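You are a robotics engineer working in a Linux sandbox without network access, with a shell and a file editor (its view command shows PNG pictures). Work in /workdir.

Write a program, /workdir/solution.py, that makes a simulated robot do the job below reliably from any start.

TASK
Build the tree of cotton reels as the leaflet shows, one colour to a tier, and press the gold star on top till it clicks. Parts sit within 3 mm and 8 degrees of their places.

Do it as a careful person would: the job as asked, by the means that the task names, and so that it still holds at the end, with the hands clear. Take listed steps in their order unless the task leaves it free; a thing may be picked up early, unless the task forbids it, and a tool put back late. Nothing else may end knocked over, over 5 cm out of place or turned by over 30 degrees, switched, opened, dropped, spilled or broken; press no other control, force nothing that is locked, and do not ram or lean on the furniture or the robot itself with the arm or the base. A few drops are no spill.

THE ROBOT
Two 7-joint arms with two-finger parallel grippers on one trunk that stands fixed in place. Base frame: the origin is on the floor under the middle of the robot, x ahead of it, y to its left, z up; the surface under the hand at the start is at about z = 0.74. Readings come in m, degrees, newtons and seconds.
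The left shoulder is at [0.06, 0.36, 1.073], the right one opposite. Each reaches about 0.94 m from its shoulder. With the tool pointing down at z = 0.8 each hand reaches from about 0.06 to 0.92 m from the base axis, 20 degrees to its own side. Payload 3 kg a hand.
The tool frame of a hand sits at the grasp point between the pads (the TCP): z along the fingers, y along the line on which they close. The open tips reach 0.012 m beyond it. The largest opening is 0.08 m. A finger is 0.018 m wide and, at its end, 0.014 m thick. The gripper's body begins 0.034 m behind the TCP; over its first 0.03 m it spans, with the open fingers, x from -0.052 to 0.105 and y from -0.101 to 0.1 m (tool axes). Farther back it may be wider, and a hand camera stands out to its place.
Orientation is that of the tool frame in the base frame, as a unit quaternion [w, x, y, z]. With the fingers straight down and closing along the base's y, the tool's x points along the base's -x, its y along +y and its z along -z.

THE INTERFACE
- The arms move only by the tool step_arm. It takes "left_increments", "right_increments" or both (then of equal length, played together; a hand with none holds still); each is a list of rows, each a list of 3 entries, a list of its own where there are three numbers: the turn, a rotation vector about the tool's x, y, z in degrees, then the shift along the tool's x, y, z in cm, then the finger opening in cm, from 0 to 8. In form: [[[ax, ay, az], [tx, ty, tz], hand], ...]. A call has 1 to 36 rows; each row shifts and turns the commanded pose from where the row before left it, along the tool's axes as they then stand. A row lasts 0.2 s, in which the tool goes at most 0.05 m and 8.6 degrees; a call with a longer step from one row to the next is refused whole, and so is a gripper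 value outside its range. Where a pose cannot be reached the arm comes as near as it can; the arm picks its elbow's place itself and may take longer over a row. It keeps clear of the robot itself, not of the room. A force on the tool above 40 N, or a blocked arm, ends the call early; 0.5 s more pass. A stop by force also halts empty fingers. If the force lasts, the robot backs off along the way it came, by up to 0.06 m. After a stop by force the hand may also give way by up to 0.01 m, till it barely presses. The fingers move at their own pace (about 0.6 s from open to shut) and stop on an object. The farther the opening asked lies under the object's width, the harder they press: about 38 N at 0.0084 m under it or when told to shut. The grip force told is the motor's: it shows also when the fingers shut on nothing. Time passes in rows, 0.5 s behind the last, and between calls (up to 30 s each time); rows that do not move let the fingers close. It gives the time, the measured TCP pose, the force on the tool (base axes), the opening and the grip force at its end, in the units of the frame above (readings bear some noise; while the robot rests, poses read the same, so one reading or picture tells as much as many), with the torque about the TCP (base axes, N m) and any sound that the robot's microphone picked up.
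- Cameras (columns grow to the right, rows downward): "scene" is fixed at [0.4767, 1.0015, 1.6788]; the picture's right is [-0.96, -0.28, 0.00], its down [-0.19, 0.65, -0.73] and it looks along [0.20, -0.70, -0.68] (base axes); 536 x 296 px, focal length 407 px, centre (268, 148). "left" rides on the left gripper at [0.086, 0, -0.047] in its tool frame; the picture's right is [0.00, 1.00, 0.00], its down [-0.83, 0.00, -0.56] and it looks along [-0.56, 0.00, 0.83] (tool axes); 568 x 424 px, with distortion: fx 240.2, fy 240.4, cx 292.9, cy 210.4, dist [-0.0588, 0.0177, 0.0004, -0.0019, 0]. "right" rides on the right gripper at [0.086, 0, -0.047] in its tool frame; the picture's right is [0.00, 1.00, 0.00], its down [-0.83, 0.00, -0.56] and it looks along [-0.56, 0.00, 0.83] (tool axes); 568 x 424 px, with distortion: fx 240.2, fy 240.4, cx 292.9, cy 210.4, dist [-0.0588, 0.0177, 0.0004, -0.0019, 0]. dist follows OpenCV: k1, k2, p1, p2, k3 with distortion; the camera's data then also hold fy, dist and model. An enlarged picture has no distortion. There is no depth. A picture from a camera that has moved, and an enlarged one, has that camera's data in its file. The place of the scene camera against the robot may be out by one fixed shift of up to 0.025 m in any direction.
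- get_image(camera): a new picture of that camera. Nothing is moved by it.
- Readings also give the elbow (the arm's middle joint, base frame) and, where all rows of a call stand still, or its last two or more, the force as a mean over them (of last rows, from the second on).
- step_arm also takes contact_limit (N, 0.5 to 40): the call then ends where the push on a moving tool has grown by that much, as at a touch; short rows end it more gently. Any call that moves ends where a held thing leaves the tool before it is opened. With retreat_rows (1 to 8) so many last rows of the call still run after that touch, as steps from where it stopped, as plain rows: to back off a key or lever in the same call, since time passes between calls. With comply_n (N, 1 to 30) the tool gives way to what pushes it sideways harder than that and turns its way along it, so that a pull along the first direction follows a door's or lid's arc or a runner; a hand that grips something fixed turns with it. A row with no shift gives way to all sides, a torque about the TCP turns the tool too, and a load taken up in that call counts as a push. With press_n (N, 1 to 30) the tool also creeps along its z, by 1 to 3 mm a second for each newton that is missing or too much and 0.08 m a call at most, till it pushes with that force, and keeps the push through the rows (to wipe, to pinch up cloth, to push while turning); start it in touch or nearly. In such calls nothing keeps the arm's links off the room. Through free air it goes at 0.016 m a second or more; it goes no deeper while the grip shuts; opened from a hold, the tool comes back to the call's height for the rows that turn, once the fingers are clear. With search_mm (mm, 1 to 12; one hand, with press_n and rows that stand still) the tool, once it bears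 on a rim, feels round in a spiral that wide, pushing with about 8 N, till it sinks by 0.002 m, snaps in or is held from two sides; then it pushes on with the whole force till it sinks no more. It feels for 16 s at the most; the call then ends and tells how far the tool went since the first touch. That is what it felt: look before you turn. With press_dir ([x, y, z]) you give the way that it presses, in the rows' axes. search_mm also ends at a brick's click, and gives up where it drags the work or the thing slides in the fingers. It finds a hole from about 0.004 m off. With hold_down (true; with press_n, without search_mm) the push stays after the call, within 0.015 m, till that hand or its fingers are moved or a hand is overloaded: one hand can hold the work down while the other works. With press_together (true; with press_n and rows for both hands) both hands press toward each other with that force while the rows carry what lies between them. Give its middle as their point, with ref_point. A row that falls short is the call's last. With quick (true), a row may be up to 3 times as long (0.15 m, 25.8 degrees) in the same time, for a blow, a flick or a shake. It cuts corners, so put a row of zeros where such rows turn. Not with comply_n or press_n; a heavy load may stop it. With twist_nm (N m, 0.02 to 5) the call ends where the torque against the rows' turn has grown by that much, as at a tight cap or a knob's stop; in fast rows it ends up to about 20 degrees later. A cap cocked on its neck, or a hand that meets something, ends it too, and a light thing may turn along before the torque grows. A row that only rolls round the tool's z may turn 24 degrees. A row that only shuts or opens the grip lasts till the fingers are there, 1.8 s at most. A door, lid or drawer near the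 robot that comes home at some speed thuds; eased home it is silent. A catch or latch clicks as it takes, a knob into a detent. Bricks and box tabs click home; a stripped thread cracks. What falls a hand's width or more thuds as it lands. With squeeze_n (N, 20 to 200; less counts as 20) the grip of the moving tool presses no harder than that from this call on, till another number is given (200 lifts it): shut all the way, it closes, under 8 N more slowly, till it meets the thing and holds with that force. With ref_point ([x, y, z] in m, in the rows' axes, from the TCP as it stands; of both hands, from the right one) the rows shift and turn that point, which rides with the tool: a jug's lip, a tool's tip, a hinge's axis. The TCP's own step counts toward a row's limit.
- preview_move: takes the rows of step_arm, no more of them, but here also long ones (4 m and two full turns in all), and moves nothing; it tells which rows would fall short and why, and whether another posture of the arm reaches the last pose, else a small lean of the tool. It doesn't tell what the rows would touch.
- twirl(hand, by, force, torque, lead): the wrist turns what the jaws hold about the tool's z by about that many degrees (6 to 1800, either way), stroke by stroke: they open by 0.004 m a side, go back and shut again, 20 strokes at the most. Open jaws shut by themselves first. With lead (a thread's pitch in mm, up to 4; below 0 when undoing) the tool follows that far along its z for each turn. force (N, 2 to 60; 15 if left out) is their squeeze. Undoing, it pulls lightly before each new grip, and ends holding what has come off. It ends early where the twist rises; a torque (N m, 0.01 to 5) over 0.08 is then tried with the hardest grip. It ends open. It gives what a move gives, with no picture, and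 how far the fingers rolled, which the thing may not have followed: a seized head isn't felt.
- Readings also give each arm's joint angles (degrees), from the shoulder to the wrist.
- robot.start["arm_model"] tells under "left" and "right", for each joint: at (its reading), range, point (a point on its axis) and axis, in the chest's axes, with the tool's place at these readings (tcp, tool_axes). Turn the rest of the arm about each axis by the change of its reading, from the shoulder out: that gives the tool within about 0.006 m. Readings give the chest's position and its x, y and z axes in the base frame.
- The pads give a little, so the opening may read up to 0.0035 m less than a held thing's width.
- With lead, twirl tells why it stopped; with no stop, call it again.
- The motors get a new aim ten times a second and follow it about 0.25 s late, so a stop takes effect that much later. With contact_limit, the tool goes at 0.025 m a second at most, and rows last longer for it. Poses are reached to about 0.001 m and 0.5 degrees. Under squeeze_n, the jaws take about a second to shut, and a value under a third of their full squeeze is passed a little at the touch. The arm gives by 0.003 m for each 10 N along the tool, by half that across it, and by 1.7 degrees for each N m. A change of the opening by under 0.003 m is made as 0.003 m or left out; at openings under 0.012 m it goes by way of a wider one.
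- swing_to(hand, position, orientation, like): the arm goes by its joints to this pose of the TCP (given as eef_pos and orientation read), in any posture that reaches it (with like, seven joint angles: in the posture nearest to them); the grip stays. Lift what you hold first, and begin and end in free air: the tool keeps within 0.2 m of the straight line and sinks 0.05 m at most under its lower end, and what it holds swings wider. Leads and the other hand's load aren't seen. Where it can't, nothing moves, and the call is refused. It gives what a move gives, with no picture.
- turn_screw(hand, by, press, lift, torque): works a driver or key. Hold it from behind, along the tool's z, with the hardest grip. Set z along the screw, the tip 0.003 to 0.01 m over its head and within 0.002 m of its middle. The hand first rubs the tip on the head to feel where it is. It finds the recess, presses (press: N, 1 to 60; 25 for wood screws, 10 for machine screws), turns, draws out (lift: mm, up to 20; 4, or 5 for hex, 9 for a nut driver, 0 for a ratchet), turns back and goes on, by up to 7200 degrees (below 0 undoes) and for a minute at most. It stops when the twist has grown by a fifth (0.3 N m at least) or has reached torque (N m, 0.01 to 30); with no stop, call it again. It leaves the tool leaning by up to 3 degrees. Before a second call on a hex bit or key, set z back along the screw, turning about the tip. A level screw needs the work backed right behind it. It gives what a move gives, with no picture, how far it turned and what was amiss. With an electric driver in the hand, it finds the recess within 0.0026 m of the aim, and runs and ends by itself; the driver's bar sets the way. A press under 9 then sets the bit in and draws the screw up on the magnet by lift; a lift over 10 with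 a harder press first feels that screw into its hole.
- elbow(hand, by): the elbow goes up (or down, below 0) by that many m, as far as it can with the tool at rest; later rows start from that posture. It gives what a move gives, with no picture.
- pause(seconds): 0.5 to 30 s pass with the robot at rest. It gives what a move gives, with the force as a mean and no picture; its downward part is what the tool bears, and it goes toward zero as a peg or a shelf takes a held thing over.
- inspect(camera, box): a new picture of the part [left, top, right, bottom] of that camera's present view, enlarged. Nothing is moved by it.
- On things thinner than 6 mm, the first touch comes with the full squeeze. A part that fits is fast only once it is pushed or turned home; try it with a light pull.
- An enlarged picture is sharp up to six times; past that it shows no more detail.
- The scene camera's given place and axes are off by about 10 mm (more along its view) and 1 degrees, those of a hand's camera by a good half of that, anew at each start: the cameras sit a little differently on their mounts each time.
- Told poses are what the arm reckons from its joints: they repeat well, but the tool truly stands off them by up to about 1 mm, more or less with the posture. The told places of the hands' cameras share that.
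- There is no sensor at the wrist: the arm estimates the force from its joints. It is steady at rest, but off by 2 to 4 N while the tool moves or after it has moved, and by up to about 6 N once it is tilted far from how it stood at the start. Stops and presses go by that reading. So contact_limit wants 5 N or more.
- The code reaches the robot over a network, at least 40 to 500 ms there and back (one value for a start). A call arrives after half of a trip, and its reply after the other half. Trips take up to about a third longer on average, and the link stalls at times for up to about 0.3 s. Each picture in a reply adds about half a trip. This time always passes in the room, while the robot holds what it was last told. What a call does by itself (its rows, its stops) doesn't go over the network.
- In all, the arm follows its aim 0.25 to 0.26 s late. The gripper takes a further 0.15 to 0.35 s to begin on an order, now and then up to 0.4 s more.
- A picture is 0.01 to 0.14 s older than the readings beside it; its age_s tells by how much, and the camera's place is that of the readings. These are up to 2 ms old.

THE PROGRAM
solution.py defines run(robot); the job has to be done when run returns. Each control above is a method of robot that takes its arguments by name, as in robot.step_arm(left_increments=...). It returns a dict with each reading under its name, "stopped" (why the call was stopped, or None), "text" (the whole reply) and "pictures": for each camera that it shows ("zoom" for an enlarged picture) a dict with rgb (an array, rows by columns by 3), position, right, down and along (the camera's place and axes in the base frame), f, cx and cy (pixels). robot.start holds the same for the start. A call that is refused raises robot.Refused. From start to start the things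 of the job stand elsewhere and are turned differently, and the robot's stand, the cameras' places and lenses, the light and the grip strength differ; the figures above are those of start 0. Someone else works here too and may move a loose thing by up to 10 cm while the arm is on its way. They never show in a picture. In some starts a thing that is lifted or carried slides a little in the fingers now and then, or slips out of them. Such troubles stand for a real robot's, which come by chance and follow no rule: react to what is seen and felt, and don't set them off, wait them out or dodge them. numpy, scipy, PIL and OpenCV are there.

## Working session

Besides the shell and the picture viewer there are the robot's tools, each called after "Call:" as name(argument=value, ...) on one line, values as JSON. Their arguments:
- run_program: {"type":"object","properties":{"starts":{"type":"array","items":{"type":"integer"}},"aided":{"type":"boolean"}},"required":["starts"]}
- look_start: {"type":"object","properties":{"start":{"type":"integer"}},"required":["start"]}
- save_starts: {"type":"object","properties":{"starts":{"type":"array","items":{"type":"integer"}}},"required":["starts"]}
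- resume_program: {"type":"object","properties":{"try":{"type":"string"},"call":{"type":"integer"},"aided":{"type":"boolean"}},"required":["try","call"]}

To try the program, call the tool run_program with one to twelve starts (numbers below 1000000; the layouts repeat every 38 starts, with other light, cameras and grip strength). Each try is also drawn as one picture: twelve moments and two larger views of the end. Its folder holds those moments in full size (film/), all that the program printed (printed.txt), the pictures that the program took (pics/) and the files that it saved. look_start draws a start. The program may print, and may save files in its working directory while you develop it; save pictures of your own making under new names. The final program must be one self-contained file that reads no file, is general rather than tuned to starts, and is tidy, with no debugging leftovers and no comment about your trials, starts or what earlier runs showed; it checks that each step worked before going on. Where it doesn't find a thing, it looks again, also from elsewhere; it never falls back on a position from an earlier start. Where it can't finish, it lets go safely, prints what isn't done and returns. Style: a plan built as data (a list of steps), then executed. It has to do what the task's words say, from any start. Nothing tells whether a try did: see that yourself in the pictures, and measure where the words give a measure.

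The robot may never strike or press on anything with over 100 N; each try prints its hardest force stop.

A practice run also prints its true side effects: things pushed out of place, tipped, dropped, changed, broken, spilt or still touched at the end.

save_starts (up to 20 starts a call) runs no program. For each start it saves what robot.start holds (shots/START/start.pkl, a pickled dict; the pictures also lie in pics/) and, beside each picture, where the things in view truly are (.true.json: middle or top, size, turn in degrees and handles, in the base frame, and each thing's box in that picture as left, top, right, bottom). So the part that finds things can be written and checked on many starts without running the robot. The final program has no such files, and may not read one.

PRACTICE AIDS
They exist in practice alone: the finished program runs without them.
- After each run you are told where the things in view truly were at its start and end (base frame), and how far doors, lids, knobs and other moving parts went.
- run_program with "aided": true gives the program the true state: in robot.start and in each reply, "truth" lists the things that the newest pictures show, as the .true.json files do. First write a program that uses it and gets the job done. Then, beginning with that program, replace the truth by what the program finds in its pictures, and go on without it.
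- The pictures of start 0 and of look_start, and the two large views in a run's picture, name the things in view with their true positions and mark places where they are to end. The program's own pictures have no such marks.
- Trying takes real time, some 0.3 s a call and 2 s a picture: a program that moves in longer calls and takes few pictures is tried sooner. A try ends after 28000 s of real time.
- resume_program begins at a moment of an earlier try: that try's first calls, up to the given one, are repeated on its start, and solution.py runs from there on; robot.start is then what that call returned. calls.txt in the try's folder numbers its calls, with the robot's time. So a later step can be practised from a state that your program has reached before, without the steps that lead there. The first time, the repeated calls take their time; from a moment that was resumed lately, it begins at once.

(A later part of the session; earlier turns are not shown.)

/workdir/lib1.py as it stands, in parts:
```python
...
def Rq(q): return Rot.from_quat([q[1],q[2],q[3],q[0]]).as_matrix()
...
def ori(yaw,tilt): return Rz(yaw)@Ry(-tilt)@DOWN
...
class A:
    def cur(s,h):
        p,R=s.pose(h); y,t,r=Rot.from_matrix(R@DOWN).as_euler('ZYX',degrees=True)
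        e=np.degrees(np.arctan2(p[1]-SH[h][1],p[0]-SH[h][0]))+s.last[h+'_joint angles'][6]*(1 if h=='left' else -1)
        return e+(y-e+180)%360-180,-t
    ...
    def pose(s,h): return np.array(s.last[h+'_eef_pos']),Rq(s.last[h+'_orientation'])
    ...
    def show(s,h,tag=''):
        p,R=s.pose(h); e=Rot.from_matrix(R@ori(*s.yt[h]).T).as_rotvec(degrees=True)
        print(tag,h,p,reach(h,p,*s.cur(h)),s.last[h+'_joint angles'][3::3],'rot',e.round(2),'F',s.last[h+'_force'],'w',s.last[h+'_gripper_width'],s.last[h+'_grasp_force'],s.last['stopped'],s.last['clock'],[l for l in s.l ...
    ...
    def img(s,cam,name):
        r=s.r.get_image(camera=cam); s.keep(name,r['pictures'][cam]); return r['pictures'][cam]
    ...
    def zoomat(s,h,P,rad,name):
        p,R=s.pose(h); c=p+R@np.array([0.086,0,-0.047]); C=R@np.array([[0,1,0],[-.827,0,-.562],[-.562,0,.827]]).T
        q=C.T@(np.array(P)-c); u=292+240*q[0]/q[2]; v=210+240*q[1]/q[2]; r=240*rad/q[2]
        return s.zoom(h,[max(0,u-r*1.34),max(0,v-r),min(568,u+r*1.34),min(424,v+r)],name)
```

View /workdir/v/a.png

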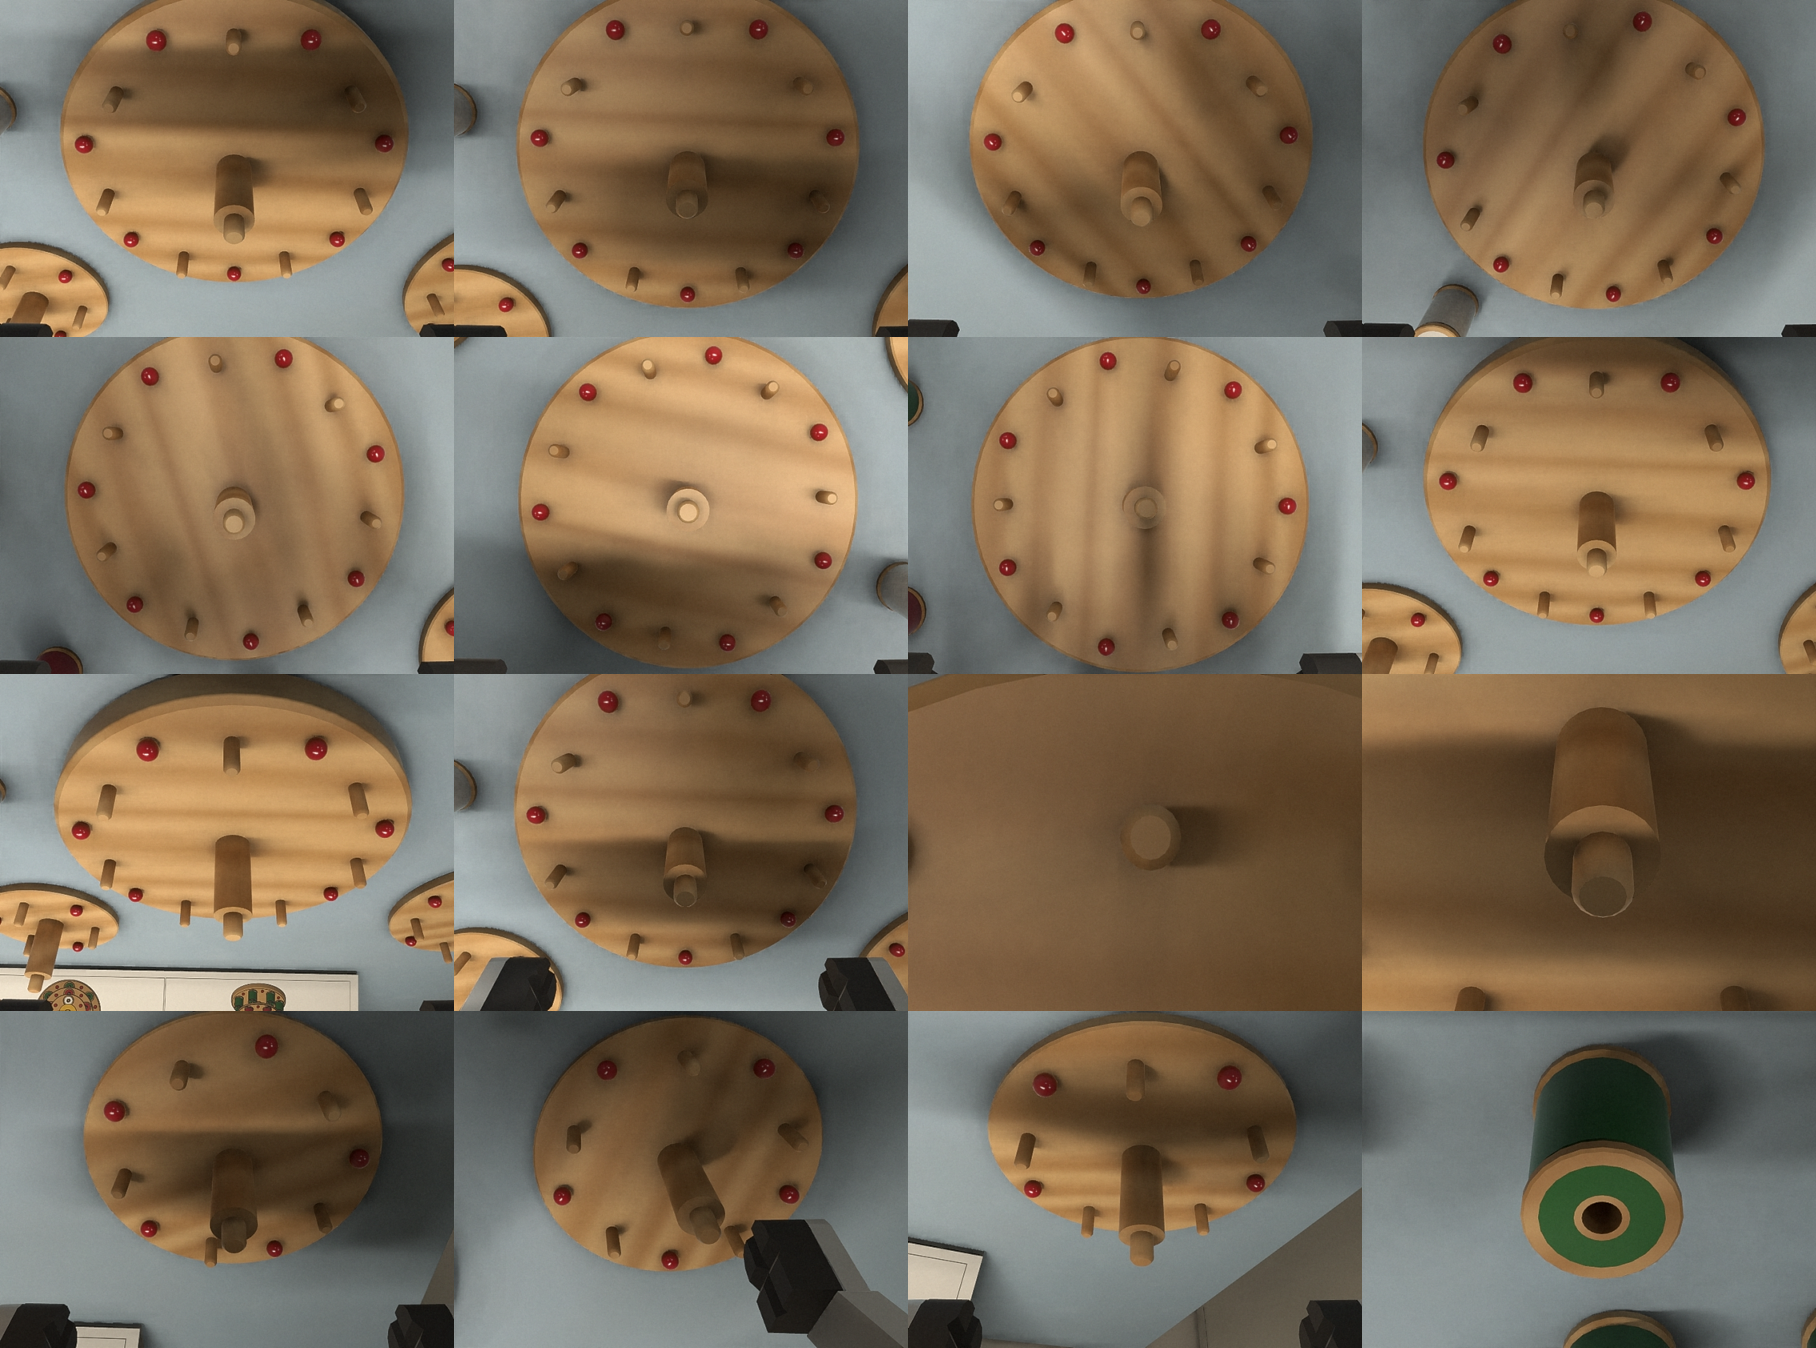

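View /workdir/v/b.png

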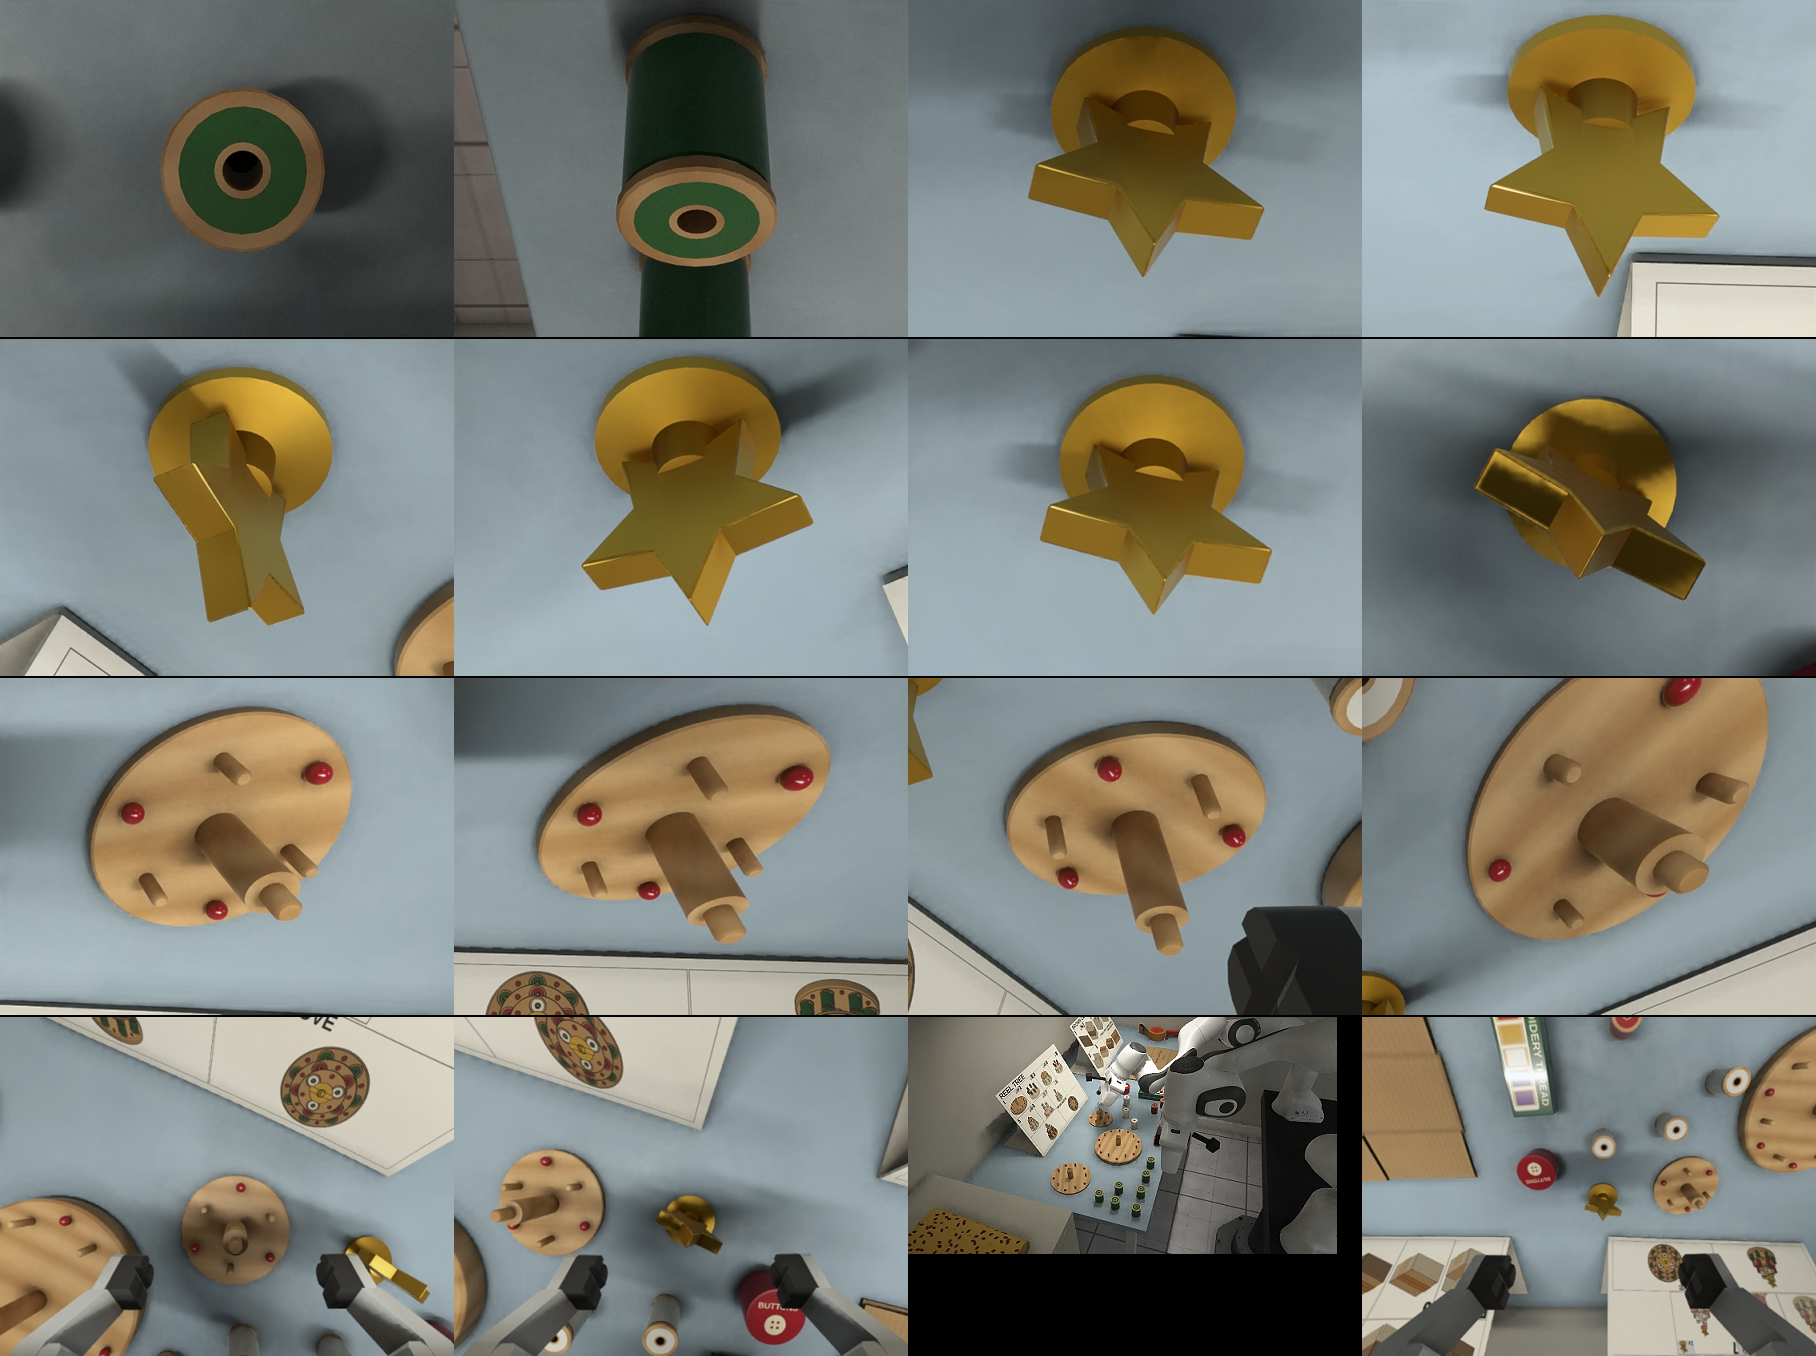

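```bash
cd /workdir; cat > ba0.py <<'E'
import numpy as np,cv2,pickle
from scipy.optimize import least_squares
from scipy.spatial.transform import Rotation as Rot
from scipy import ndimage as ni
R0='runs/007_start0/'
def load(n): return pickle.load(open(R0+n+'.pkl','rb'))[0]
def beads(pic):
    im=pic['rgb'].astype(float)+8
    red=(im[...,0]-im[...,1])/(im[...,0]+im[...,1])
    m=ni.binary_fill_holes(ni.binary_closing(red>0.38,iterations=2))
    lab,n=ni.label(m); out=[]
    for i in range(1,n+1):
        ys,xs=np.nonzero(lab==i)
        if len(xs)<80 or len(xs)>2500 or xs.min()<2 or ys.min()<2 or xs.max()>im.shape[1]-3 or ys.max()>im.shape[0]-3: continue
        out.append((xs.mean(),ys.mean(),np.sqrt(len(xs)/np.pi)))
    return np.array(out)
def cam(pic,off):
    C=np.array([pic['right'],pic['down'],pic['along']]).T
    u,_,vt=np.linalg.svd(C);C=u@vt
    return pic['position']+C@off[:3],C@Rot.from_rotvec(off[3:]).as_matrix()
def proj(pic,off,P):
    c,C=cam(pic,off);q=(np.atleast_2d(P)-c)@C
    return q[:,:2]/q[:,2:]*pic['f']+[pic['cx'],pic['cy']],q[:,2]
def ring(x,y,z,yaw,r,n):
    a=yaw+2*np.pi*np.arange(n)/n
    return np.c_[x+r*np.cos(a),y+r*np.sin(a),np.full(n,z)]
if __name__=='__main__':
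    pics=[load('bz%d'%i) for i in range(10)]
    obs=[]
    P=ring(.747,.12,.763,0,.085,7)
    for p in pics:
        b=beads(p);uv,_=proj(p,np.zeros(6),P)
        d=np.linalg.norm(b[:,None,:2]-uv[None],axis=2)
        k=d.min(0)<45
        obs.append((np.nonzero(k)[0],b[d.argmin(0)][k]))
    def res(x,sel=range(10)):
        P=ring(*x[6:11],7);o=[]
        for j in sel:
            p=pics[j];k,b=obs[j]
            uv,z=proj(p,x[:6],P[k]);o.append(((uv-b[:,:2])*z[:,None]/p['f']*1000).ravel())
        return np.concatenate(o)
    x0=np.r_[np.zeros(6),.747,.12,.763,0,.085]
    s=least_squares(res,x0,x_scale=0.001);x=s.x
    print(x[:3]*1000,np.degrees(x[3:6]),x[6:],np.sqrt(np.mean(s.fun**2)))
    for j in range(10):
        r=res(x,[j]).reshape(-1,2);uv,z=proj(pics[j],x[:6],ring(*x[6:11],7)[obs[j][0]])
        print(j,len(r),r.mean(0).round(2),r.std(0).round(2),(obs[j][1][:,2]*z/pics[j]['f']*1000).round(1))
    pickle.dump(x,open('x0.pkl','wb'))
    for sel in ([0,3,5,8],[0,2,4,7],[1,3,6,9],[0,2,3]):
        s=least_squares(lambda y:res(np.r_[y,x[10]],sel),x0[:10],x_scale=0.001);y=s.x
        print(sel,(y[:3]*1000).round(2),np.degrees(y[3:6]).round(2),y[6:].round(4),np.sqrt(np.mean(s.fun**2)))
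    p=load('b0');print({k:v for k,v in p.items() if k!='rgb'});p=load('bz0');print({k:v for k,v in p.items() if k!='rgb'})
E
python3 ba0.py
```

```text
[-0.31138008  0.30361033  0.39628087] [-0.38332744 -0.52117998  0.29429103] [ 0.74684835  0.12007555  0.76557848 -0.00327905  0.08321845] 0.14924809678512915
0 7 [-0.06  0.02] [0.05 0.07] [4.4 4.4 4.5 4.6 4.5 4.5 4.4]
1 7 [ 0.15 -0.09] [0.07 0.13] [4.4 4.3 4.5 4.6 4.5 4.5 4.4]
2 7 [-0.01 -0.05] [0.08 0.07] [4.4 4.4 4.5 4.5 4.6 4.5 4.5]
3 7 [-0.04  0.18] [0.05 0.06] [4.5 4.5 4.5 4.5 4.5 4.4 4.4]
4 7 [-0.06  0.12] [0.05 0.07] [4.5 4.6 4.5 4.5 4.5 4.4 4.4]
5 7 [-0.1  -0.05] [0.09 0.12] [4.5 4.5 4.6 4.5 4.5 4.4 4.5]
6 7 [ 0.09 -0.07] [0.13 0.1 ] [4.5 4.6 4.5 4.5 4.5 4.5 4.3]
7 7 [-0.05 -0.1 ] [0.06 0.07] [4.3 4.5 4.5 4.5 4.5 4.4 4.4]
8 6 [ 0.01 -0.04] [0.18 0.12] [4.4 4.5 4.5 4.4 4.3 4.3]
9 7 [0.08 0.07] [0.17 0.34] [4.4 3.8 4.6 4.6 4.7 4.6 4.4]
[0, 3, 5, 8] [-0.93 -0.12  0.4 ] [-0.5  -0.4   0.17] [ 7.467e-01  1.201e-01  7.658e-01 -5.000e-04] 0.10373585389571914
[0, 2, 4, 7] [-0.46  0.46  0.32] [-0.36 -0.49  0.26] [ 0.7469  0.1201  0.7656 -0.0027] 0.07149778222174949
[1, 3, 6, 9] [-0.26 -0.45  2.3 ] [-0.44 -0.46  0.82] [ 0.7471  0.1203  0.7636 -0.0121] 0.14643717469070433
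[0, 2, 3] [-0.27  0.19  0.33] [-0.44 -0.52  0.34] [ 0.7469  0.1202  0.7657 -0.004 ] 0.05945522810064471
{'position': array([0.6067, 0.1202, 0.9675]), 'right': array([0.0015, 1.    , 0.002 ]), 'down': array([ 0.8282, -0.0024,  0.5603]), 'along': array([ 5.603e-01,  8.000e-04, -8.282e-01]), 'f': 240.2, 'cx': 292.9, 'cy': 210.4, 'fy': 240.4, 'dist': array([-0.0588,  0.0177,  0.0004, -0.0019,  0.    ]), 'model': 'radial', 'age_s': 0.135}
{'position': array([0.6067, 0.1205, 0.9677]), 'right': array([9.0e-04, 1.0e+00, 1.5e-03]), 'down': array([ 0.8274, -0.0017,  0.5615]), 'along': array([ 5.615e-01,  6.000e-04, -8.274e-01]), 'f': 543.5, 'cx': 287.3, 'cy': 213.9, 'age_s': 0.125}
```

```bash
cd /workdir; cat > geo.py <<'E'
from ba0 import *
import ba0
x=pickle.load(open('x0.pkl','rb'));off=x[:6]
def grad(pic):
    if 'g' not in pic:
        im=np.log(pic['rgb'].astype(float)+15); im=ni.gaussian_filter(im,(0.7,0.7,0))
        pic['g']=(np.gradient(im,axis=1),np.gradient(im,axis=0))
    return pic['g']
def score(pics,off,c,r,z,n=60):
    a=np.linspace(0,2*np.pi,n,endpoint=False);t=0
    for pic in pics:
        gx,gy=grad(pic)
        for cc in np.atleast_2d(c):
            P=np.c_[cc[0]+r*np.cos(a),cc[1]+r*np.sin(a),np.full(n,z)]
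            uv,_=proj(pic,off,P);d=np.roll(uv,-1,0)-np.roll(uv,1,0);d/=np.linalg.norm(d,axis=1)[:,None]
            m=uv.astype(np.float32)[None]
            X=cv2.remap(gx,m[...,0],m[...,1],cv2.INTER_LINEAR)[0];Y=cv2.remap(gy,m[...,0],m[...,1],cv2.INTER_LINEAR)[0]
            t+=np.sqrt(np.linalg.norm(X*d[:,1:]-Y*d[:,:1],axis=1)).mean()
    return t/len(pics)/len(np.atleast_2d(c))
from scipy.optimize import minimize
def peak(name,pics,off,c,rs,zs):
    S=np.array([[score(pics,off,c,r,z) for z in zs] for r in rs])
    mx=(S==ni.maximum_filter(S,3));idx=np.argwhere(mx);idx=idx[np.argsort(-S[mx])][:3]
    print(name,[(round(rs[i]*1000,2),round((zs[j]-.74)*1000,2),round(S[i,j],3)) for i,j in idx])
if __name__=='__main__':
    np.set_printoptions(legacy='1.25')
    pics=[load('bz%d'%i) for i in range(10)];c=x[6:8]
    peak('rim',pics,off,c,np.arange(.094,.1,.0003),np.arange(.755,.766,.0004))
    peak('shoulder',pics,off,c,np.arange(.008,.012,.0002),np.arange(.803,.812,.0004))
    peak('spig',pics,off,c,np.arange(.003,.006,.0002),np.arange(.814,.823,.0003))
    for R in (.073,.074,.0745,.075,.0755,.076,.077):
        peak('peg %s'%R,pics[::2],off,ring(*c,0,np.pi+x[9],R,7)[:,:2],np.arange(.0015,.0035,.0003),np.arange(.773,.783,.0005))
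    def tri(pics,off,f,x0):
        s=minimize(lambda y:-f(y/1000),np.array(x0)*1000,method='Nelder-Mead',options=dict(initial_simplex=np.array(x0)*1000+np.r_[np.zeros((1,len(x0))),np.eye(len(x0))*0.7],xatol=.02,fatol=1e-5));return s.x.round(2),s.fun
    g=[load('gz%d'%i) for i in range(3)]
    r=tri(g,off,lambda y:score(g,off,y[:2],y[3],y[2]),[.599,.329,.784,.013]);print('label',r);c=r[0][:2]/1000
    for nm,rs,zs in [('hole',np.arange(.003,.0065,.0001),np.arange(.781,.787,.0003)),('flange',np.arange(.014,.017,.0001),np.arange(.778,.787,.0003)),('bottom',np.arange(.014,.017,.0002),np.arange(.738,.746,.0003))]:
        peak(nm,g,off,c,rs,zs)
    l=[load('lz%d'%i) for i in range(3)]
    def fitring(l,off,x0,n):
        obs=[]
        for p in l:
            b=beads(p);uv,_=proj(p,off,ring(*x0,n));d=np.linalg.norm(b[:,None,:2]-uv[None],axis=2);k=d.min(0)<40
            obs.append((np.nonzero(k)[0],b[d.argmin(0)][k]))
        s=least_squares(lambda y:np.concatenate([(proj(p,off,ring(*y,n)[k])[0]-b[:,:2]).ravel() for p,(k,b) in zip(l,obs)]),x0,x_scale=.001,loss='soft_l1');print(s.x,np.degrees(s.x[3]),np.sqrt(np.mean(s.fun**2)),len(s.fun));return s.x
    y=fitring(l,off,[.869,.325,.749,np.radians(23),.061],5);c=y[:2]
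    peak('rim',l,off,c,np.arange(.072,.077,.0003),np.arange(.742,.75,.0004))
    peak('shoulder',l,off,c,np.arange(.008,.012,.0002),np.arange(.788,.797,.0004))
    peak('spig',l,off,c,np.arange(.003,.006,.0002),np.arange(.8,.809,.0003))
    for R in (.051,.052,.053,.054,.055,.056):
        peak('peg %s'%R,l,off,ring(*c,0,np.pi+y[3],R,5)[:,:2],np.arange(.0015,.0035,.0003),np.arange(.757,.767,.0005))
E
python3 geo.py
```

```text
rim [(97.9, 19.4, 0.339), (95.2, 22.6, 0.297), (94.3, 15.0, 0.12)]
shoulder [(10.0, 67.0, 0.332), (8.0, 71.8, 0.18), (8.0, 69.0, 0.167)]
spig [(3.8, 79.1, 0.324), (5.2, 77.9, 0.28), (5.2, 77.3, 0.279)]
peg 0.073 [(3.3, 33.0, 0.241), (1.5, 39.5, 0.23), (2.1, 37.0, 0.226)]
peg 0.074 [(3.3, 33.0, 0.239), (1.5, 37.5, 0.23), (1.5, 38.5, 0.229)]
peg 0.0745 [(1.8, 41.0, 0.247), (3.3, 40.5, 0.245), (3.3, 33.0, 0.24)]
peg 0.075 [(2.4, 41.0, 0.271), (3.3, 33.0, 0.247), (3.3, 37.0, 0.247)]
peg 0.0755 [(2.4, 40.5, 0.311), (3.3, 33.0, 0.253)]
peg 0.076 [(2.4, 40.5, 0.353), (3.3, 39.0, 0.275), (3.3, 36.0, 0.267)]
peg 0.077 [(2.7, 39.5, 0.312), (3.3, 34.0, 0.257)]
label (array([599.46, 329.53, 784.45,  12.43]), -0.6090681377871702)
hole [(3.9, 44.3, 0.871), (5.5, 44.6, 0.59), (3.9, 43.1, 0.505)]
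flange [(16.0, 43.7, 0.471), (16.1, 41.6, 0.37), (15.4, 44.3, 0.367)]
bottom [(15.0, 4.9, 0.273), (16.0, 3.1, 0.254), (16.2, 1.0, 0.253)]
[0.86936507 0.32570096 0.75134089 0.39479502 0.06334971] 22.620088362625467 1.601905937432948 28
rim [(75.3, 6.8, 0.318), (75.6, 2.0, 0.209), (73.5, 3.2, 0.199)]
shoulder [(10.2, 52.8, 0.283), (8.0, 54.8, 0.214), (9.2, 55.2, 0.213)]
spig [(4.6, 64.5, 0.295), (3.2, 65.1, 0.254), (5.2, 60.0, 0.191)]
peg 0.051 [(1.5, 17.0, 0.192), (1.5, 27.0, 0.188), (1.5, 21.0, 0.183)]
peg 0.052 [(1.8, 26.5, 0.202), (1.5, 20.0, 0.201), (1.5, 18.0, 0.201)]
peg 0.053 [(1.5, 26.0, 0.23), (1.5, 23.5, 0.219), (1.8, 21.5, 0.207)]
peg 0.054 [(1.5, 24.5, 0.245), (1.8, 26.5, 0.229), (1.8, 22.0, 0.214)]
peg 0.055 [(2.4, 26.0, 0.248), (2.4, 24.5, 0.246), (2.7, 23.0, 0.244)]
peg 0.056 [(2.1, 26.0, 0.262), (3.3, 25.0, 0.254), (3.3, 22.0, 0.247)]
```

```bash
cd /workdir; cat > hm.py <<'E'
from ba0 import *
import ba0
from lib1 import Rq
x=pickle.load(open('x0.pkl','rb'));off=x[:6]
out=[]
for n,ax,vals in (('h0z',1,0),('h1z',0,0)):
    pic,st=pickle.load(open('runs/005_start0/%s.pkl'%n,'rb'))
    p=np.array(st['right_eef_pos']);R=Rq(st['right_orientation'])
    s=5; U,V=np.meshgrid(np.arange(-120,130,1/3.2),np.arange(-170,25,1/3.2))
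    Q=np.zeros(U.shape+(3,));Q[...,1-ax]=U/1000;Q[...,2]=V/1000
    uv,_=proj(pic,off,p+Q.reshape(-1,3)@R.T);uv=uv.reshape(U.shape+(2,)).astype(np.float32)
    im=cv2.remap(pic['rgb'][...,::-1].copy(),uv[...,0],uv[...,1],cv2.INTER_CUBIC);im=cv2.convertScaleAbs(im,alpha=2)
    for u in range(-120,130,20):
        cv2.line(im,(int((u+120)*3.2),0),(int((u+120)*3.2),900),(0,255,255),1);cv2.putText(im,str(u),(int((u+120)*3.2)+2,12),0,.4,(0,0,255))
    for v in range(-160,25,20):
        cv2.line(im,(0,int((v+170)*3.2)),(900,int((v+170)*3.2)),(0,255,255),1);cv2.putText(im,str(v),(2,int((v+170)*3.2)-2),0,.4,(0,0,255))
    out.append(im)
cv2.imwrite('v/a.png',np.hstack(out))
E
python3 hm.py; python3 - <<'E'
import pickle,numpy as np
from lib1 import Rq
for s in range(0,38,3):
    d=pickle.load(open(f'/workdir/shots/{s}/start.pkl','rb'))
    o=[]
    for h in ('left','right'):
        p=d['pictures'][h];R=Rq(d[h+'_orientation'])
        o+=[(R.T@(p['position']-d[h+'_eef_pos'])).round(4),(R.T@p['along']).round(3),p['f'],p['rgb'].shape[:2]]
    print(s,*o,d['left_eef_pos'],d['right_eef_pos'],d['chest position'],d['pictures']['scene']['position'])
E
```

```text
0 [ 0.0862  0.0005 -0.0477] [-0.562  0.002  0.827] 240.2 (424, 568) [ 0.0863  0.0016 -0.0462] [-0.562  0.001  0.827] 240.2 (424, 568) [0.4437, 0.2778, 1.0556] [0.5545, -0.1372, 1.0204] [-0.0001, 0.0001, 1.0731] [0.4767 1.0015 1.6788]
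3 [ 0.0863  0.0005 -0.0473] [-0.563 -0.     0.826] 240.2 (424, 568) [ 0.0859  0.0018 -0.0461] [-0.563 -0.001  0.826] 240.2 (424, 568) [0.5164, 0.3304, 1.0812] [0.5523, -0.1115, 1.0938] [0.0, -0.0001, 1.0729] [ 0.5494 -0.6133  1.3297]
6 [ 0.0862  0.0004 -0.0476] [-0.564 -0.     0.826] 240.2 (424, 568) [ 0.086   0.0016 -0.0461] [-0.564  0.001  0.826] 240.2 (424, 568) [0.5191, 0.2762, 1.0455] [0.6485, -0.2031, 0.9972] [-0.0, 0.0001, 1.073] [0.4943 0.8121 1.3513]
9 [ 0.0863  0.0006 -0.0474] [-0.562  0.001  0.827] 240.2 (424, 568) [ 0.0862  0.0014 -0.046 ] [-0.561  0.001  0.828] 240.2 (424, 568) [0.5235, 0.2912, 1.0049] [0.6298, -0.1825, 0.9963] [-0.0002, 0.0002, 1.073] [0.5365 0.6944 1.5297]
12 [ 0.0864  0.0007 -0.0475] [-0.563 -0.     0.826] 240.2 (424, 568) [ 0.0862  0.0013 -0.046 ] [-0.563  0.     0.826] 240.2 (424, 568) [0.5611, 0.2813, 1.0526] [0.5444, -0.1908, 1.0558] [0.0, 0.0001, 1.0728] [ 0.5878 -0.4745  1.5197]
15 [ 0.0864  0.0005 -0.0475] [-0.562 -0.     0.827] 240.2 (424, 568) [ 0.0861  0.0014 -0.046 ] [-0.562  0.001  0.827] 240.2 (424, 568) [0.6146, 0.3078, 1.0229] [0.6607, -0.2234, 1.0926] [-0.0, 0.0001, 1.073] [0.5712 0.0218 1.7817]
18 [ 0.0864  0.0008 -0.0472] [-0.563 -0.     0.826] 240.2 (424, 568) [ 0.0863  0.0014 -0.0458] [-0.563  0.     0.826] 240.2 (424, 568) [0.5313, 0.3292, 1.0261] [0.5613, -0.174, 1.0595] [0.0001, -0.0001, 1.073] [0.7067 0.7595 1.4812]
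21 [ 0.086   0.0006 -0.0476] [-0.561  0.001  0.828] 240.2 (424, 568) [ 0.086   0.0014 -0.0461] [-0.561  0.     0.828] 240.2 (424, 568) [0.5866, 0.2852, 1.063] [0.63, -0.1128, 1.062] [-0.0001, -0.0001, 1.073] [ 0.5015 -0.5616  1.3945]
24 [ 0.0861  0.0005 -0.0475] [-0.562 -0.001  0.827] 240.2 (424, 568) [ 0.0862  0.0013 -0.0462] [-0.562 -0.001  0.827] 240.2 (424, 568) [0.4901, 0.2583, 1.0322] [0.6631, -0.1613, 1.0878] [0.0001, -0.0002, 1.0729] [0.5449 0.5665 1.6086]
27 [ 0.0862  0.0003 -0.0474] [-0.561 -0.     0.828] 240.2 (424, 568) [ 0.086   0.0014 -0.0461] [-0.561  0.     0.828] 240.2 (424, 568) [0.4822, 0.316, 1.0807] [0.5213, -0.0934, 1.0495] [0.0001, 0.0001, 1.073] [0.4639 0.7579 1.3926]
30 [ 0.0863  0.0002 -0.0472] [-0.562  0.001  0.827] 240.2 (424, 568) [ 0.0864  0.0011 -0.0464] [-0.562  0.002  0.827] 240.2 (424, 568) [0.4867, 0.3272, 1.0066] [0.4102, -0.5915, 1.062] [0.0002, 0.0, 1.0729] [0.6028 0.79   1.4242]
33 [ 0.0862  0.0004 -0.0474] [-0.562 -0.     0.827] 240.2 (424, 568) [ 0.0861  0.0014 -0.0464] [-0.563  0.001  0.826] 240.2 (424, 568) [0.5344, 0.292, 1.0955] [0.6672, -0.1292, 0.9971] [0.0, 0.0, 1.0732] [0.5416 0.769  1.4219]
36 [ 0.0864  0.0002 -0.0474] [-0.562 -0.     0.827] 240.2 (424, 568) [ 0.0861  0.0017 -0.0461] [-0.562 -0.     0.827] 240.2 (424, 568) [0.5973, 0.2878, 1.0575] [0.6318, -0.2328, 1.0965] [0.0001, -0.0, 1.0731] [0.0762 0.7972 1.6415]
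```

View /workdir/v/a.png

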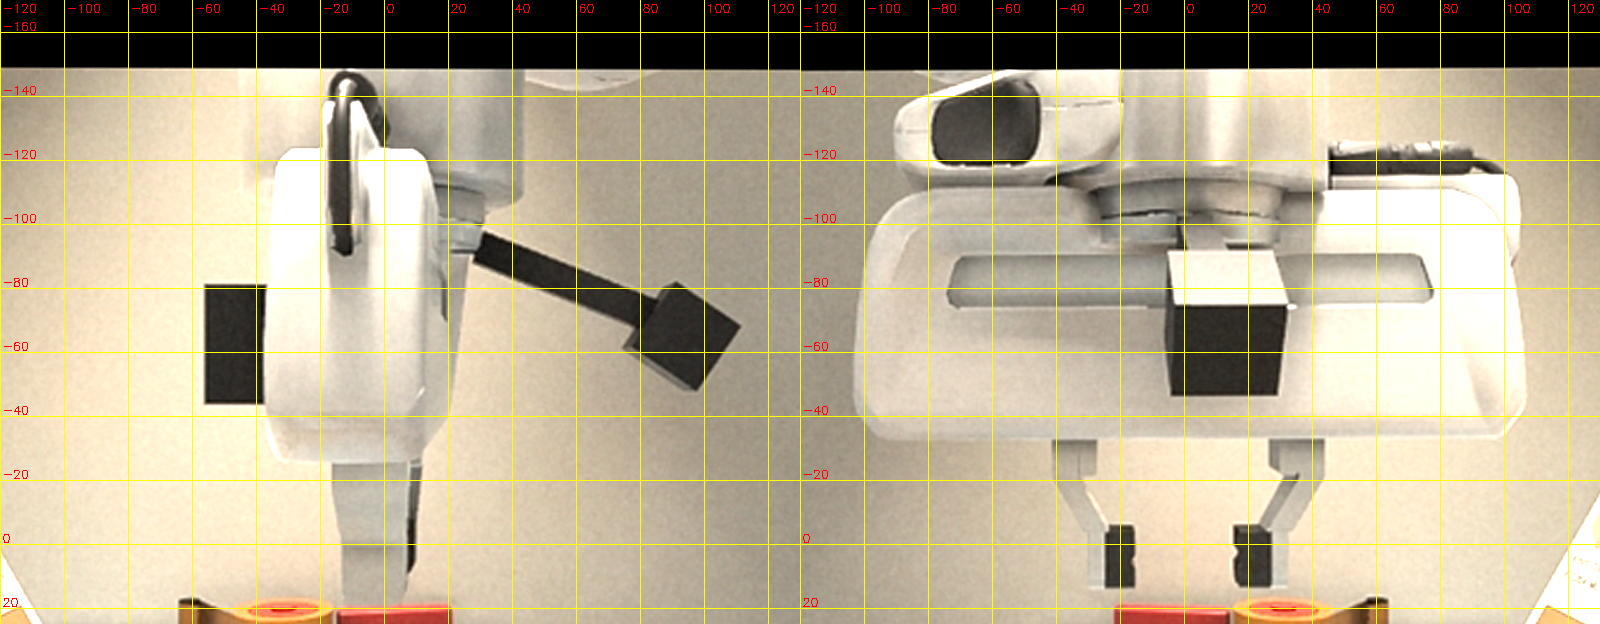

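```bash
cd /workdir; cat > lib2.py <<'E'
from lib1 import *
E
cat lib1.py > lib2.py; cat >> lib2.py <<'E'
class B(A):
    def __init__(s,robot):
        super().__init__(robot); s.cmd={h:A.pose(s,h) for h in ('left','right')}; s.yt={h:s.cur(h) for h in ('left','right')}
    def go(s,h,p=None,yaw=None,tilt=None,g=None,step=0.04,still=0,**kw):
        p0,R0=s.cmd[h]; y0,t0=s.yt[h]
        p=p0 if p is None else np.array(p,float); yaw=y0 if yaw is None else yaw; tilt=t0 if tilt is None else tilt
        if g is not None:s.g[h]=g
        d=p-p0
        n=int(max(1,np.ceil(np.linalg.norm(d)/step),np.ceil(np.hypot(yaw-y0,tilt-t0)/7.5)))
        rows=[];Rc=R0
        for i in range(1,n+1):
            R=ori(y0+(yaw-y0)*i/n,t0+(tilt-t0)*i/n)
            rows.append([list(Rot.from_matrix(Rc.T@R).as_rotvec(degrees=True)),list(Rc.T@d/n*100),s.g[h]])
            Rc=R
        rows+=[[[0,0,0],[0,0,0],s.g[h]]]*still
        s.yt[h]=(yaw,tilt); s.cmd[h]=(p,Rc)
        for i in range(0,len(rows),36):
            s.last=s.r.step_arm(**{h+'_increments':rows[i:i+36]},**kw)
        s.show(h,'go %s'%np.round(p,4))
        if s.last['stopped'] or np.linalg.norm(s.pose(h)[0]-p)>0.003 or 'press_n' in kw: s.cmd[h]=s.pose(h)
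        return s.last
    def tr(s,name,near):
        t=[t for t in s.r.get_image(camera='scene')['truth'] if name in t['name']] if False else None
E
cat lib2.py > solution.py; cat >> solution.py <<'E'
def run(robot):
    a=B(robot); h='left'
    a.go('right',[0.5,-0.35,1.05],0,0)
    G=[(0.5995,0.3295),(0.598,0.182),(0.599,0.254),(0.596,0.406),(0.672,0.399),(0.679,0.333),(0.734,0.387)]
    errs=[0,0,0.001,0.0015,0.002,0.003,0]
    for k,(g,i) in enumerate(zip(G,[3,4,2,5,1,6,0])):
        t=10 if k<4 else 0
        a.go(h,[*g,0.83],0,t,g=5.0)
        if k in(0,4): a.img(h,'pre%d'%k); a.zoomat(h,[*g,0.77],0.035,'prez%d'%k)
        a.go(h,[*g,0.773],step=0.02)
        a.go(h,g=0,**({'squeeze_n':20} if k==3 else {'squeeze_n':200} if k==4 else {}))
        if k in(0,4): a.img(h,'grip%d'%k); a.zoomat(h,[*g,0.765],0.035,'gripz%d'%k)
        a.go(h,[*g,0.875])
        an=np.pi+2*np.pi*i/7; P=np.array([0.7468+0.076*np.cos(an)+errs[k],0.1201+0.076*np.sin(an)])
        a.go(h,[*P,0.875]); a.go(h,[*P,0.819],step=0.02)
        a.img(h,'over%d'%k); a.zoomat(h,[*P,0.80],0.05,'overz%d'%k)
        r=a.go(h,[*P,0.792],step=0.005,contact_limit=7)
        if a.pose(h)[0][2]>0.80:
            r=a.go(h,still=6,press_n=8,search_mm=4,press_dir=list(a.pose(h)[1].T@[0,0,-1]))
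        a.img(h,'seat%d'%k)
        a.go(h,g=4.2); a.go(h,[*P,0.875])
    a.go(h,[0.7,0.12,0.93],0,0,g=8); a.img(h,'done')
    L=[0.8694,0.3257]
    a.go(h,[0.80,0.30,0.90],0,10,g=4.5)
    a.go(h,[*L,0.85],0,15); a.img(h,'Lpre')
    a.go(h,[*L,0.783],step=0.02); a.go(h,g=0); a.img(h,'Lgrip'); a.zoomat(h,[*L,0.76],0.08,'Lgripz')
    a.go(h,[*L,0.88]); a.go(h,[0.79,0.2,0.90],-22.8); a.img(h,'Lside')
    a.go(h,[0.7468,0.1201,0.90]); a.go(h,[0.7468,0.1201,0.868],step=0.02); a.img(h,'Lover')
    r=a.go(h,[0.7468,0.1201,0.847],step=0.005,contact_limit=7)
    r=a.go(h,still=6,press_n=12,press_dir=list(a.pose(h)[1].T@[0,0,-1]))
    a.go(h,g=4.2); a.go(h,[0.7468,0.1201,0.93]); a.go(h,[0.7,0.12,0.98],0,0,g=8); a.img(h,'Ldone')
    print([t for t in robot.get_image(camera='scene')['truth']])
E
```

```text
(no output)
```

Call:
run_program(starts=[0], aided=true)

```text
start 0: the program ran to its end; ended at 156 s after 120 calls; force stops 0; side effects: none; picture: runs/008_start0/film.png
truly, at the start (base frame, m): tree base middle [0.747, 0.12, 0.779], turned -90.0 degrees; green cotton reel middle [0.596, 0.406, 0.762], turned -48.0 degrees; green cotton reel middle [0.599, 0.329, 0.762], turned -31.0 degrees; green cotton reel middle [0.598, 0.182, 0.762], turned 24.0 degrees; green cotton reel middle [0.672, 0.399, 0.762], turned 56.0 degrees; green cotton reel middle [0.679, 0.333, 0.762], turned 87.0 degrees; green cotton reel middle [0.599, 0.254, 0.762], turned 155.0 degrees; green cotton reel middle [0.734, 0.387, 0.762], turned 168.0 degrees; large round tier middle [0.869, 0.325, 0.772], turned -67.0 degrees; red cotton reel middle [0.625, -0.202, 0.762], turned -94.0 degrees; red cotton reel middle [0.604, -0.118, 0.762], turned -91.0 degrees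; red cotton reel middle [0.599, 0.052, 0.762], turned -26.0 degrees; red cotton reel middle [0.657, -0.153, 0.762], turned -2.0 degrees; red cotton reel middle [0.598, -0.02, 0.762], turned 53.0 degrees; small round tier middle [0.878, -0.033, 0.772], turned -76.0 degrees; white cotton reel middle [0.773, -0.083, 0.762], turned 122.0 degrees
truly, at the end (base frame, m): tree base middle [0.747, 0.122, 0.779], turned -90.0 degrees; green cotton reel middle [0.764, 0.195, 0.784], turned -48.0 degrees; green cotton reel middle [0.815, 0.089, 0.784], turned -32.0 degrees; green cotton reel middle [0.816, 0.154, 0.784], turned 23.0 degrees; green cotton reel middle [0.699, 0.063, 0.784], turned 57.0 degrees; green cotton reel middle [0.7, 0.181, 0.784], turned 86.0 degrees; green cotton reel middle [0.764, 0.047, 0.784], turned 155.0 degrees; green cotton reel middle [0.671, 0.122, 0.784], turned 168.0 degrees; large round tier middle [0.747, 0.121, 0.839], turned -90.0 degrees; red cotton reel middle [0.625, -0.202, 0.762], turned -94.0 degrees; red cotton reel middle [0.604, -0.118, 0.762], turned -91.0 degrees; red cotton reel middle [0.599, 0.052, 0.762], turned -26.0 degrees; red cotton reel middle [0.657, -0.153, 0.762], turned -2.0 degrees; red cotton reel middle [0.598, -0.02, 0.762], turned 53.0 degrees; small round tier middle [0.878, -0.033, 0.772], turned -76.0 degrees; white cotton reel middle [0.773, -0.083, 0.762], turned 122.0 degrees
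12 0.98] left [0.6998 0.1193 0.9811] (0.6062, 20.2) [92.1, 22.3] rot [ 0.11 -0.11 -0.46] F [0.6, 0.6, -1.8] w 0.08 0.0 None 155.4 []
[{'name': 'tree base', 'centre': [0.747, 0.122, 0.779], 'size': [0.196, 0.196, 0.079], 'yaw': -90.0, 'tilt': 0, 'foot_top_z': [0.74, 0.819]}, {'name': 'green cotton reel', 'centre': [0.764, 0.195, 0.784], 'size': [0.032, 0.032, 0.044], 'yaw': -48.0, 'tilt': 0, 'foot_top_z': [0.762, 0.806]}, {'name': 'green cotton reel', 'centre': [0.815, 0.089, 0.784], 'size': [0.032, 0.032, 0.044], 'yaw': -32.0, 'tilt': 0, 'foot_top_z': [0.762, 0.806]}, {'name': 'green cotton reel', 'centre': [0.816, 0.154, 0.784], 'size': [0.032, 0.032, 0.044], 'yaw': 23.0, 'tilt': 0, 'foot_top_z': [0.762, 0.806]}, {'name': 'green cotton reel', 'centre': [0.699, 0.063, 0.784], 'size': [0.032, 0.032, 0.044], 'yaw': 57.0, 'tilt': 0, 'foot_top_z': [0.762, 0.806]}, {'name': 'green cotton reel', 'centre': [0.7, 0.181, 0.784], 'size': [0.032, 0.032, 0.044], 'yaw': 86.0, 'tilt': 0, 'foot_top_z': [0.762, 0.806]}, {'name': 'green cotton reel', 'centre': [0.764, 0.047, 0.784], 'size': [0.032, 0.032, 0.044], 'yaw': 155.0, 'tilt': 0, 'foot_top_z': [0.762, 0.806]}, {'name': 'green cotton reel', 'centre': [0.671, 0.122, 0.784], 'size': [0.032, 0.032, 0.044], 'yaw': 168.0, 'tilt': 0, 'foot_top_z': [0.762, 0.806]}, {'name': 'large round tier', 'centre': [0.747, 0.121, 0.839], 'size': [0.15, 0.15, 0.065], 'yaw': -90.0, 'tilt': 0, 'foot_top_z': [0.807, 0.871]}, {'name': 'red cotton reel', 'centre': [0.625, -0.202, 0.762], 'size': [0.032, 0.032, 0.044], 'yaw': -94.0, 'tilt': 0, 'foot_top_z': [0.74, 0.784]}, {'name': 'red cotton reel', 'centre': [0.604, -0.118, 0.762], 'size': [0.032, 0.032, 0.044], 'yaw': -91.0, 'tilt': 0, 'foot_top_z': [0.74, 0.784]}, {'name': 'red cotton reel', 'centre':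 [0.599, 0.052, 0.762], 'size': [0.032, 0.032, 0.044], 'yaw': -26.0, 'tilt': 0, 'foot_top_z': [0.74, 0.784]}, {'name': 'red cotton reel', 'centre': [0.657, -0.153, 0.762], 'size': [0.032, 0.032, 0.044], 'yaw': -2.0, 'tilt': 0, 'foot_top_z': [0.74, 0.784]}, {'name': 'red cotton reel', 'centre': [0.598, -0.02, 0.762], 'size': [0.032, 0.032, 0.044], 'yaw': 53.0, 'tilt': 0, 'foot_top_z': [0.74, 0.784]}, {'name': 'small round tier', 'centre': [0.878, -0.033, 0.772], 'size': [0.11, 0.11, 0.065], 'yaw': -76.0, 'tilt': 0, 'foot_top_z': [0.74, 0.805]}, {'name': 'white cotton reel', 'centre': [0.773, -0.083, 0.762], 'size': [0.032, 0.032, 0.044], 'yaw': 122.0, 'tilt': 0, 'foot_top_z': [0.74, 0.784]}]
```

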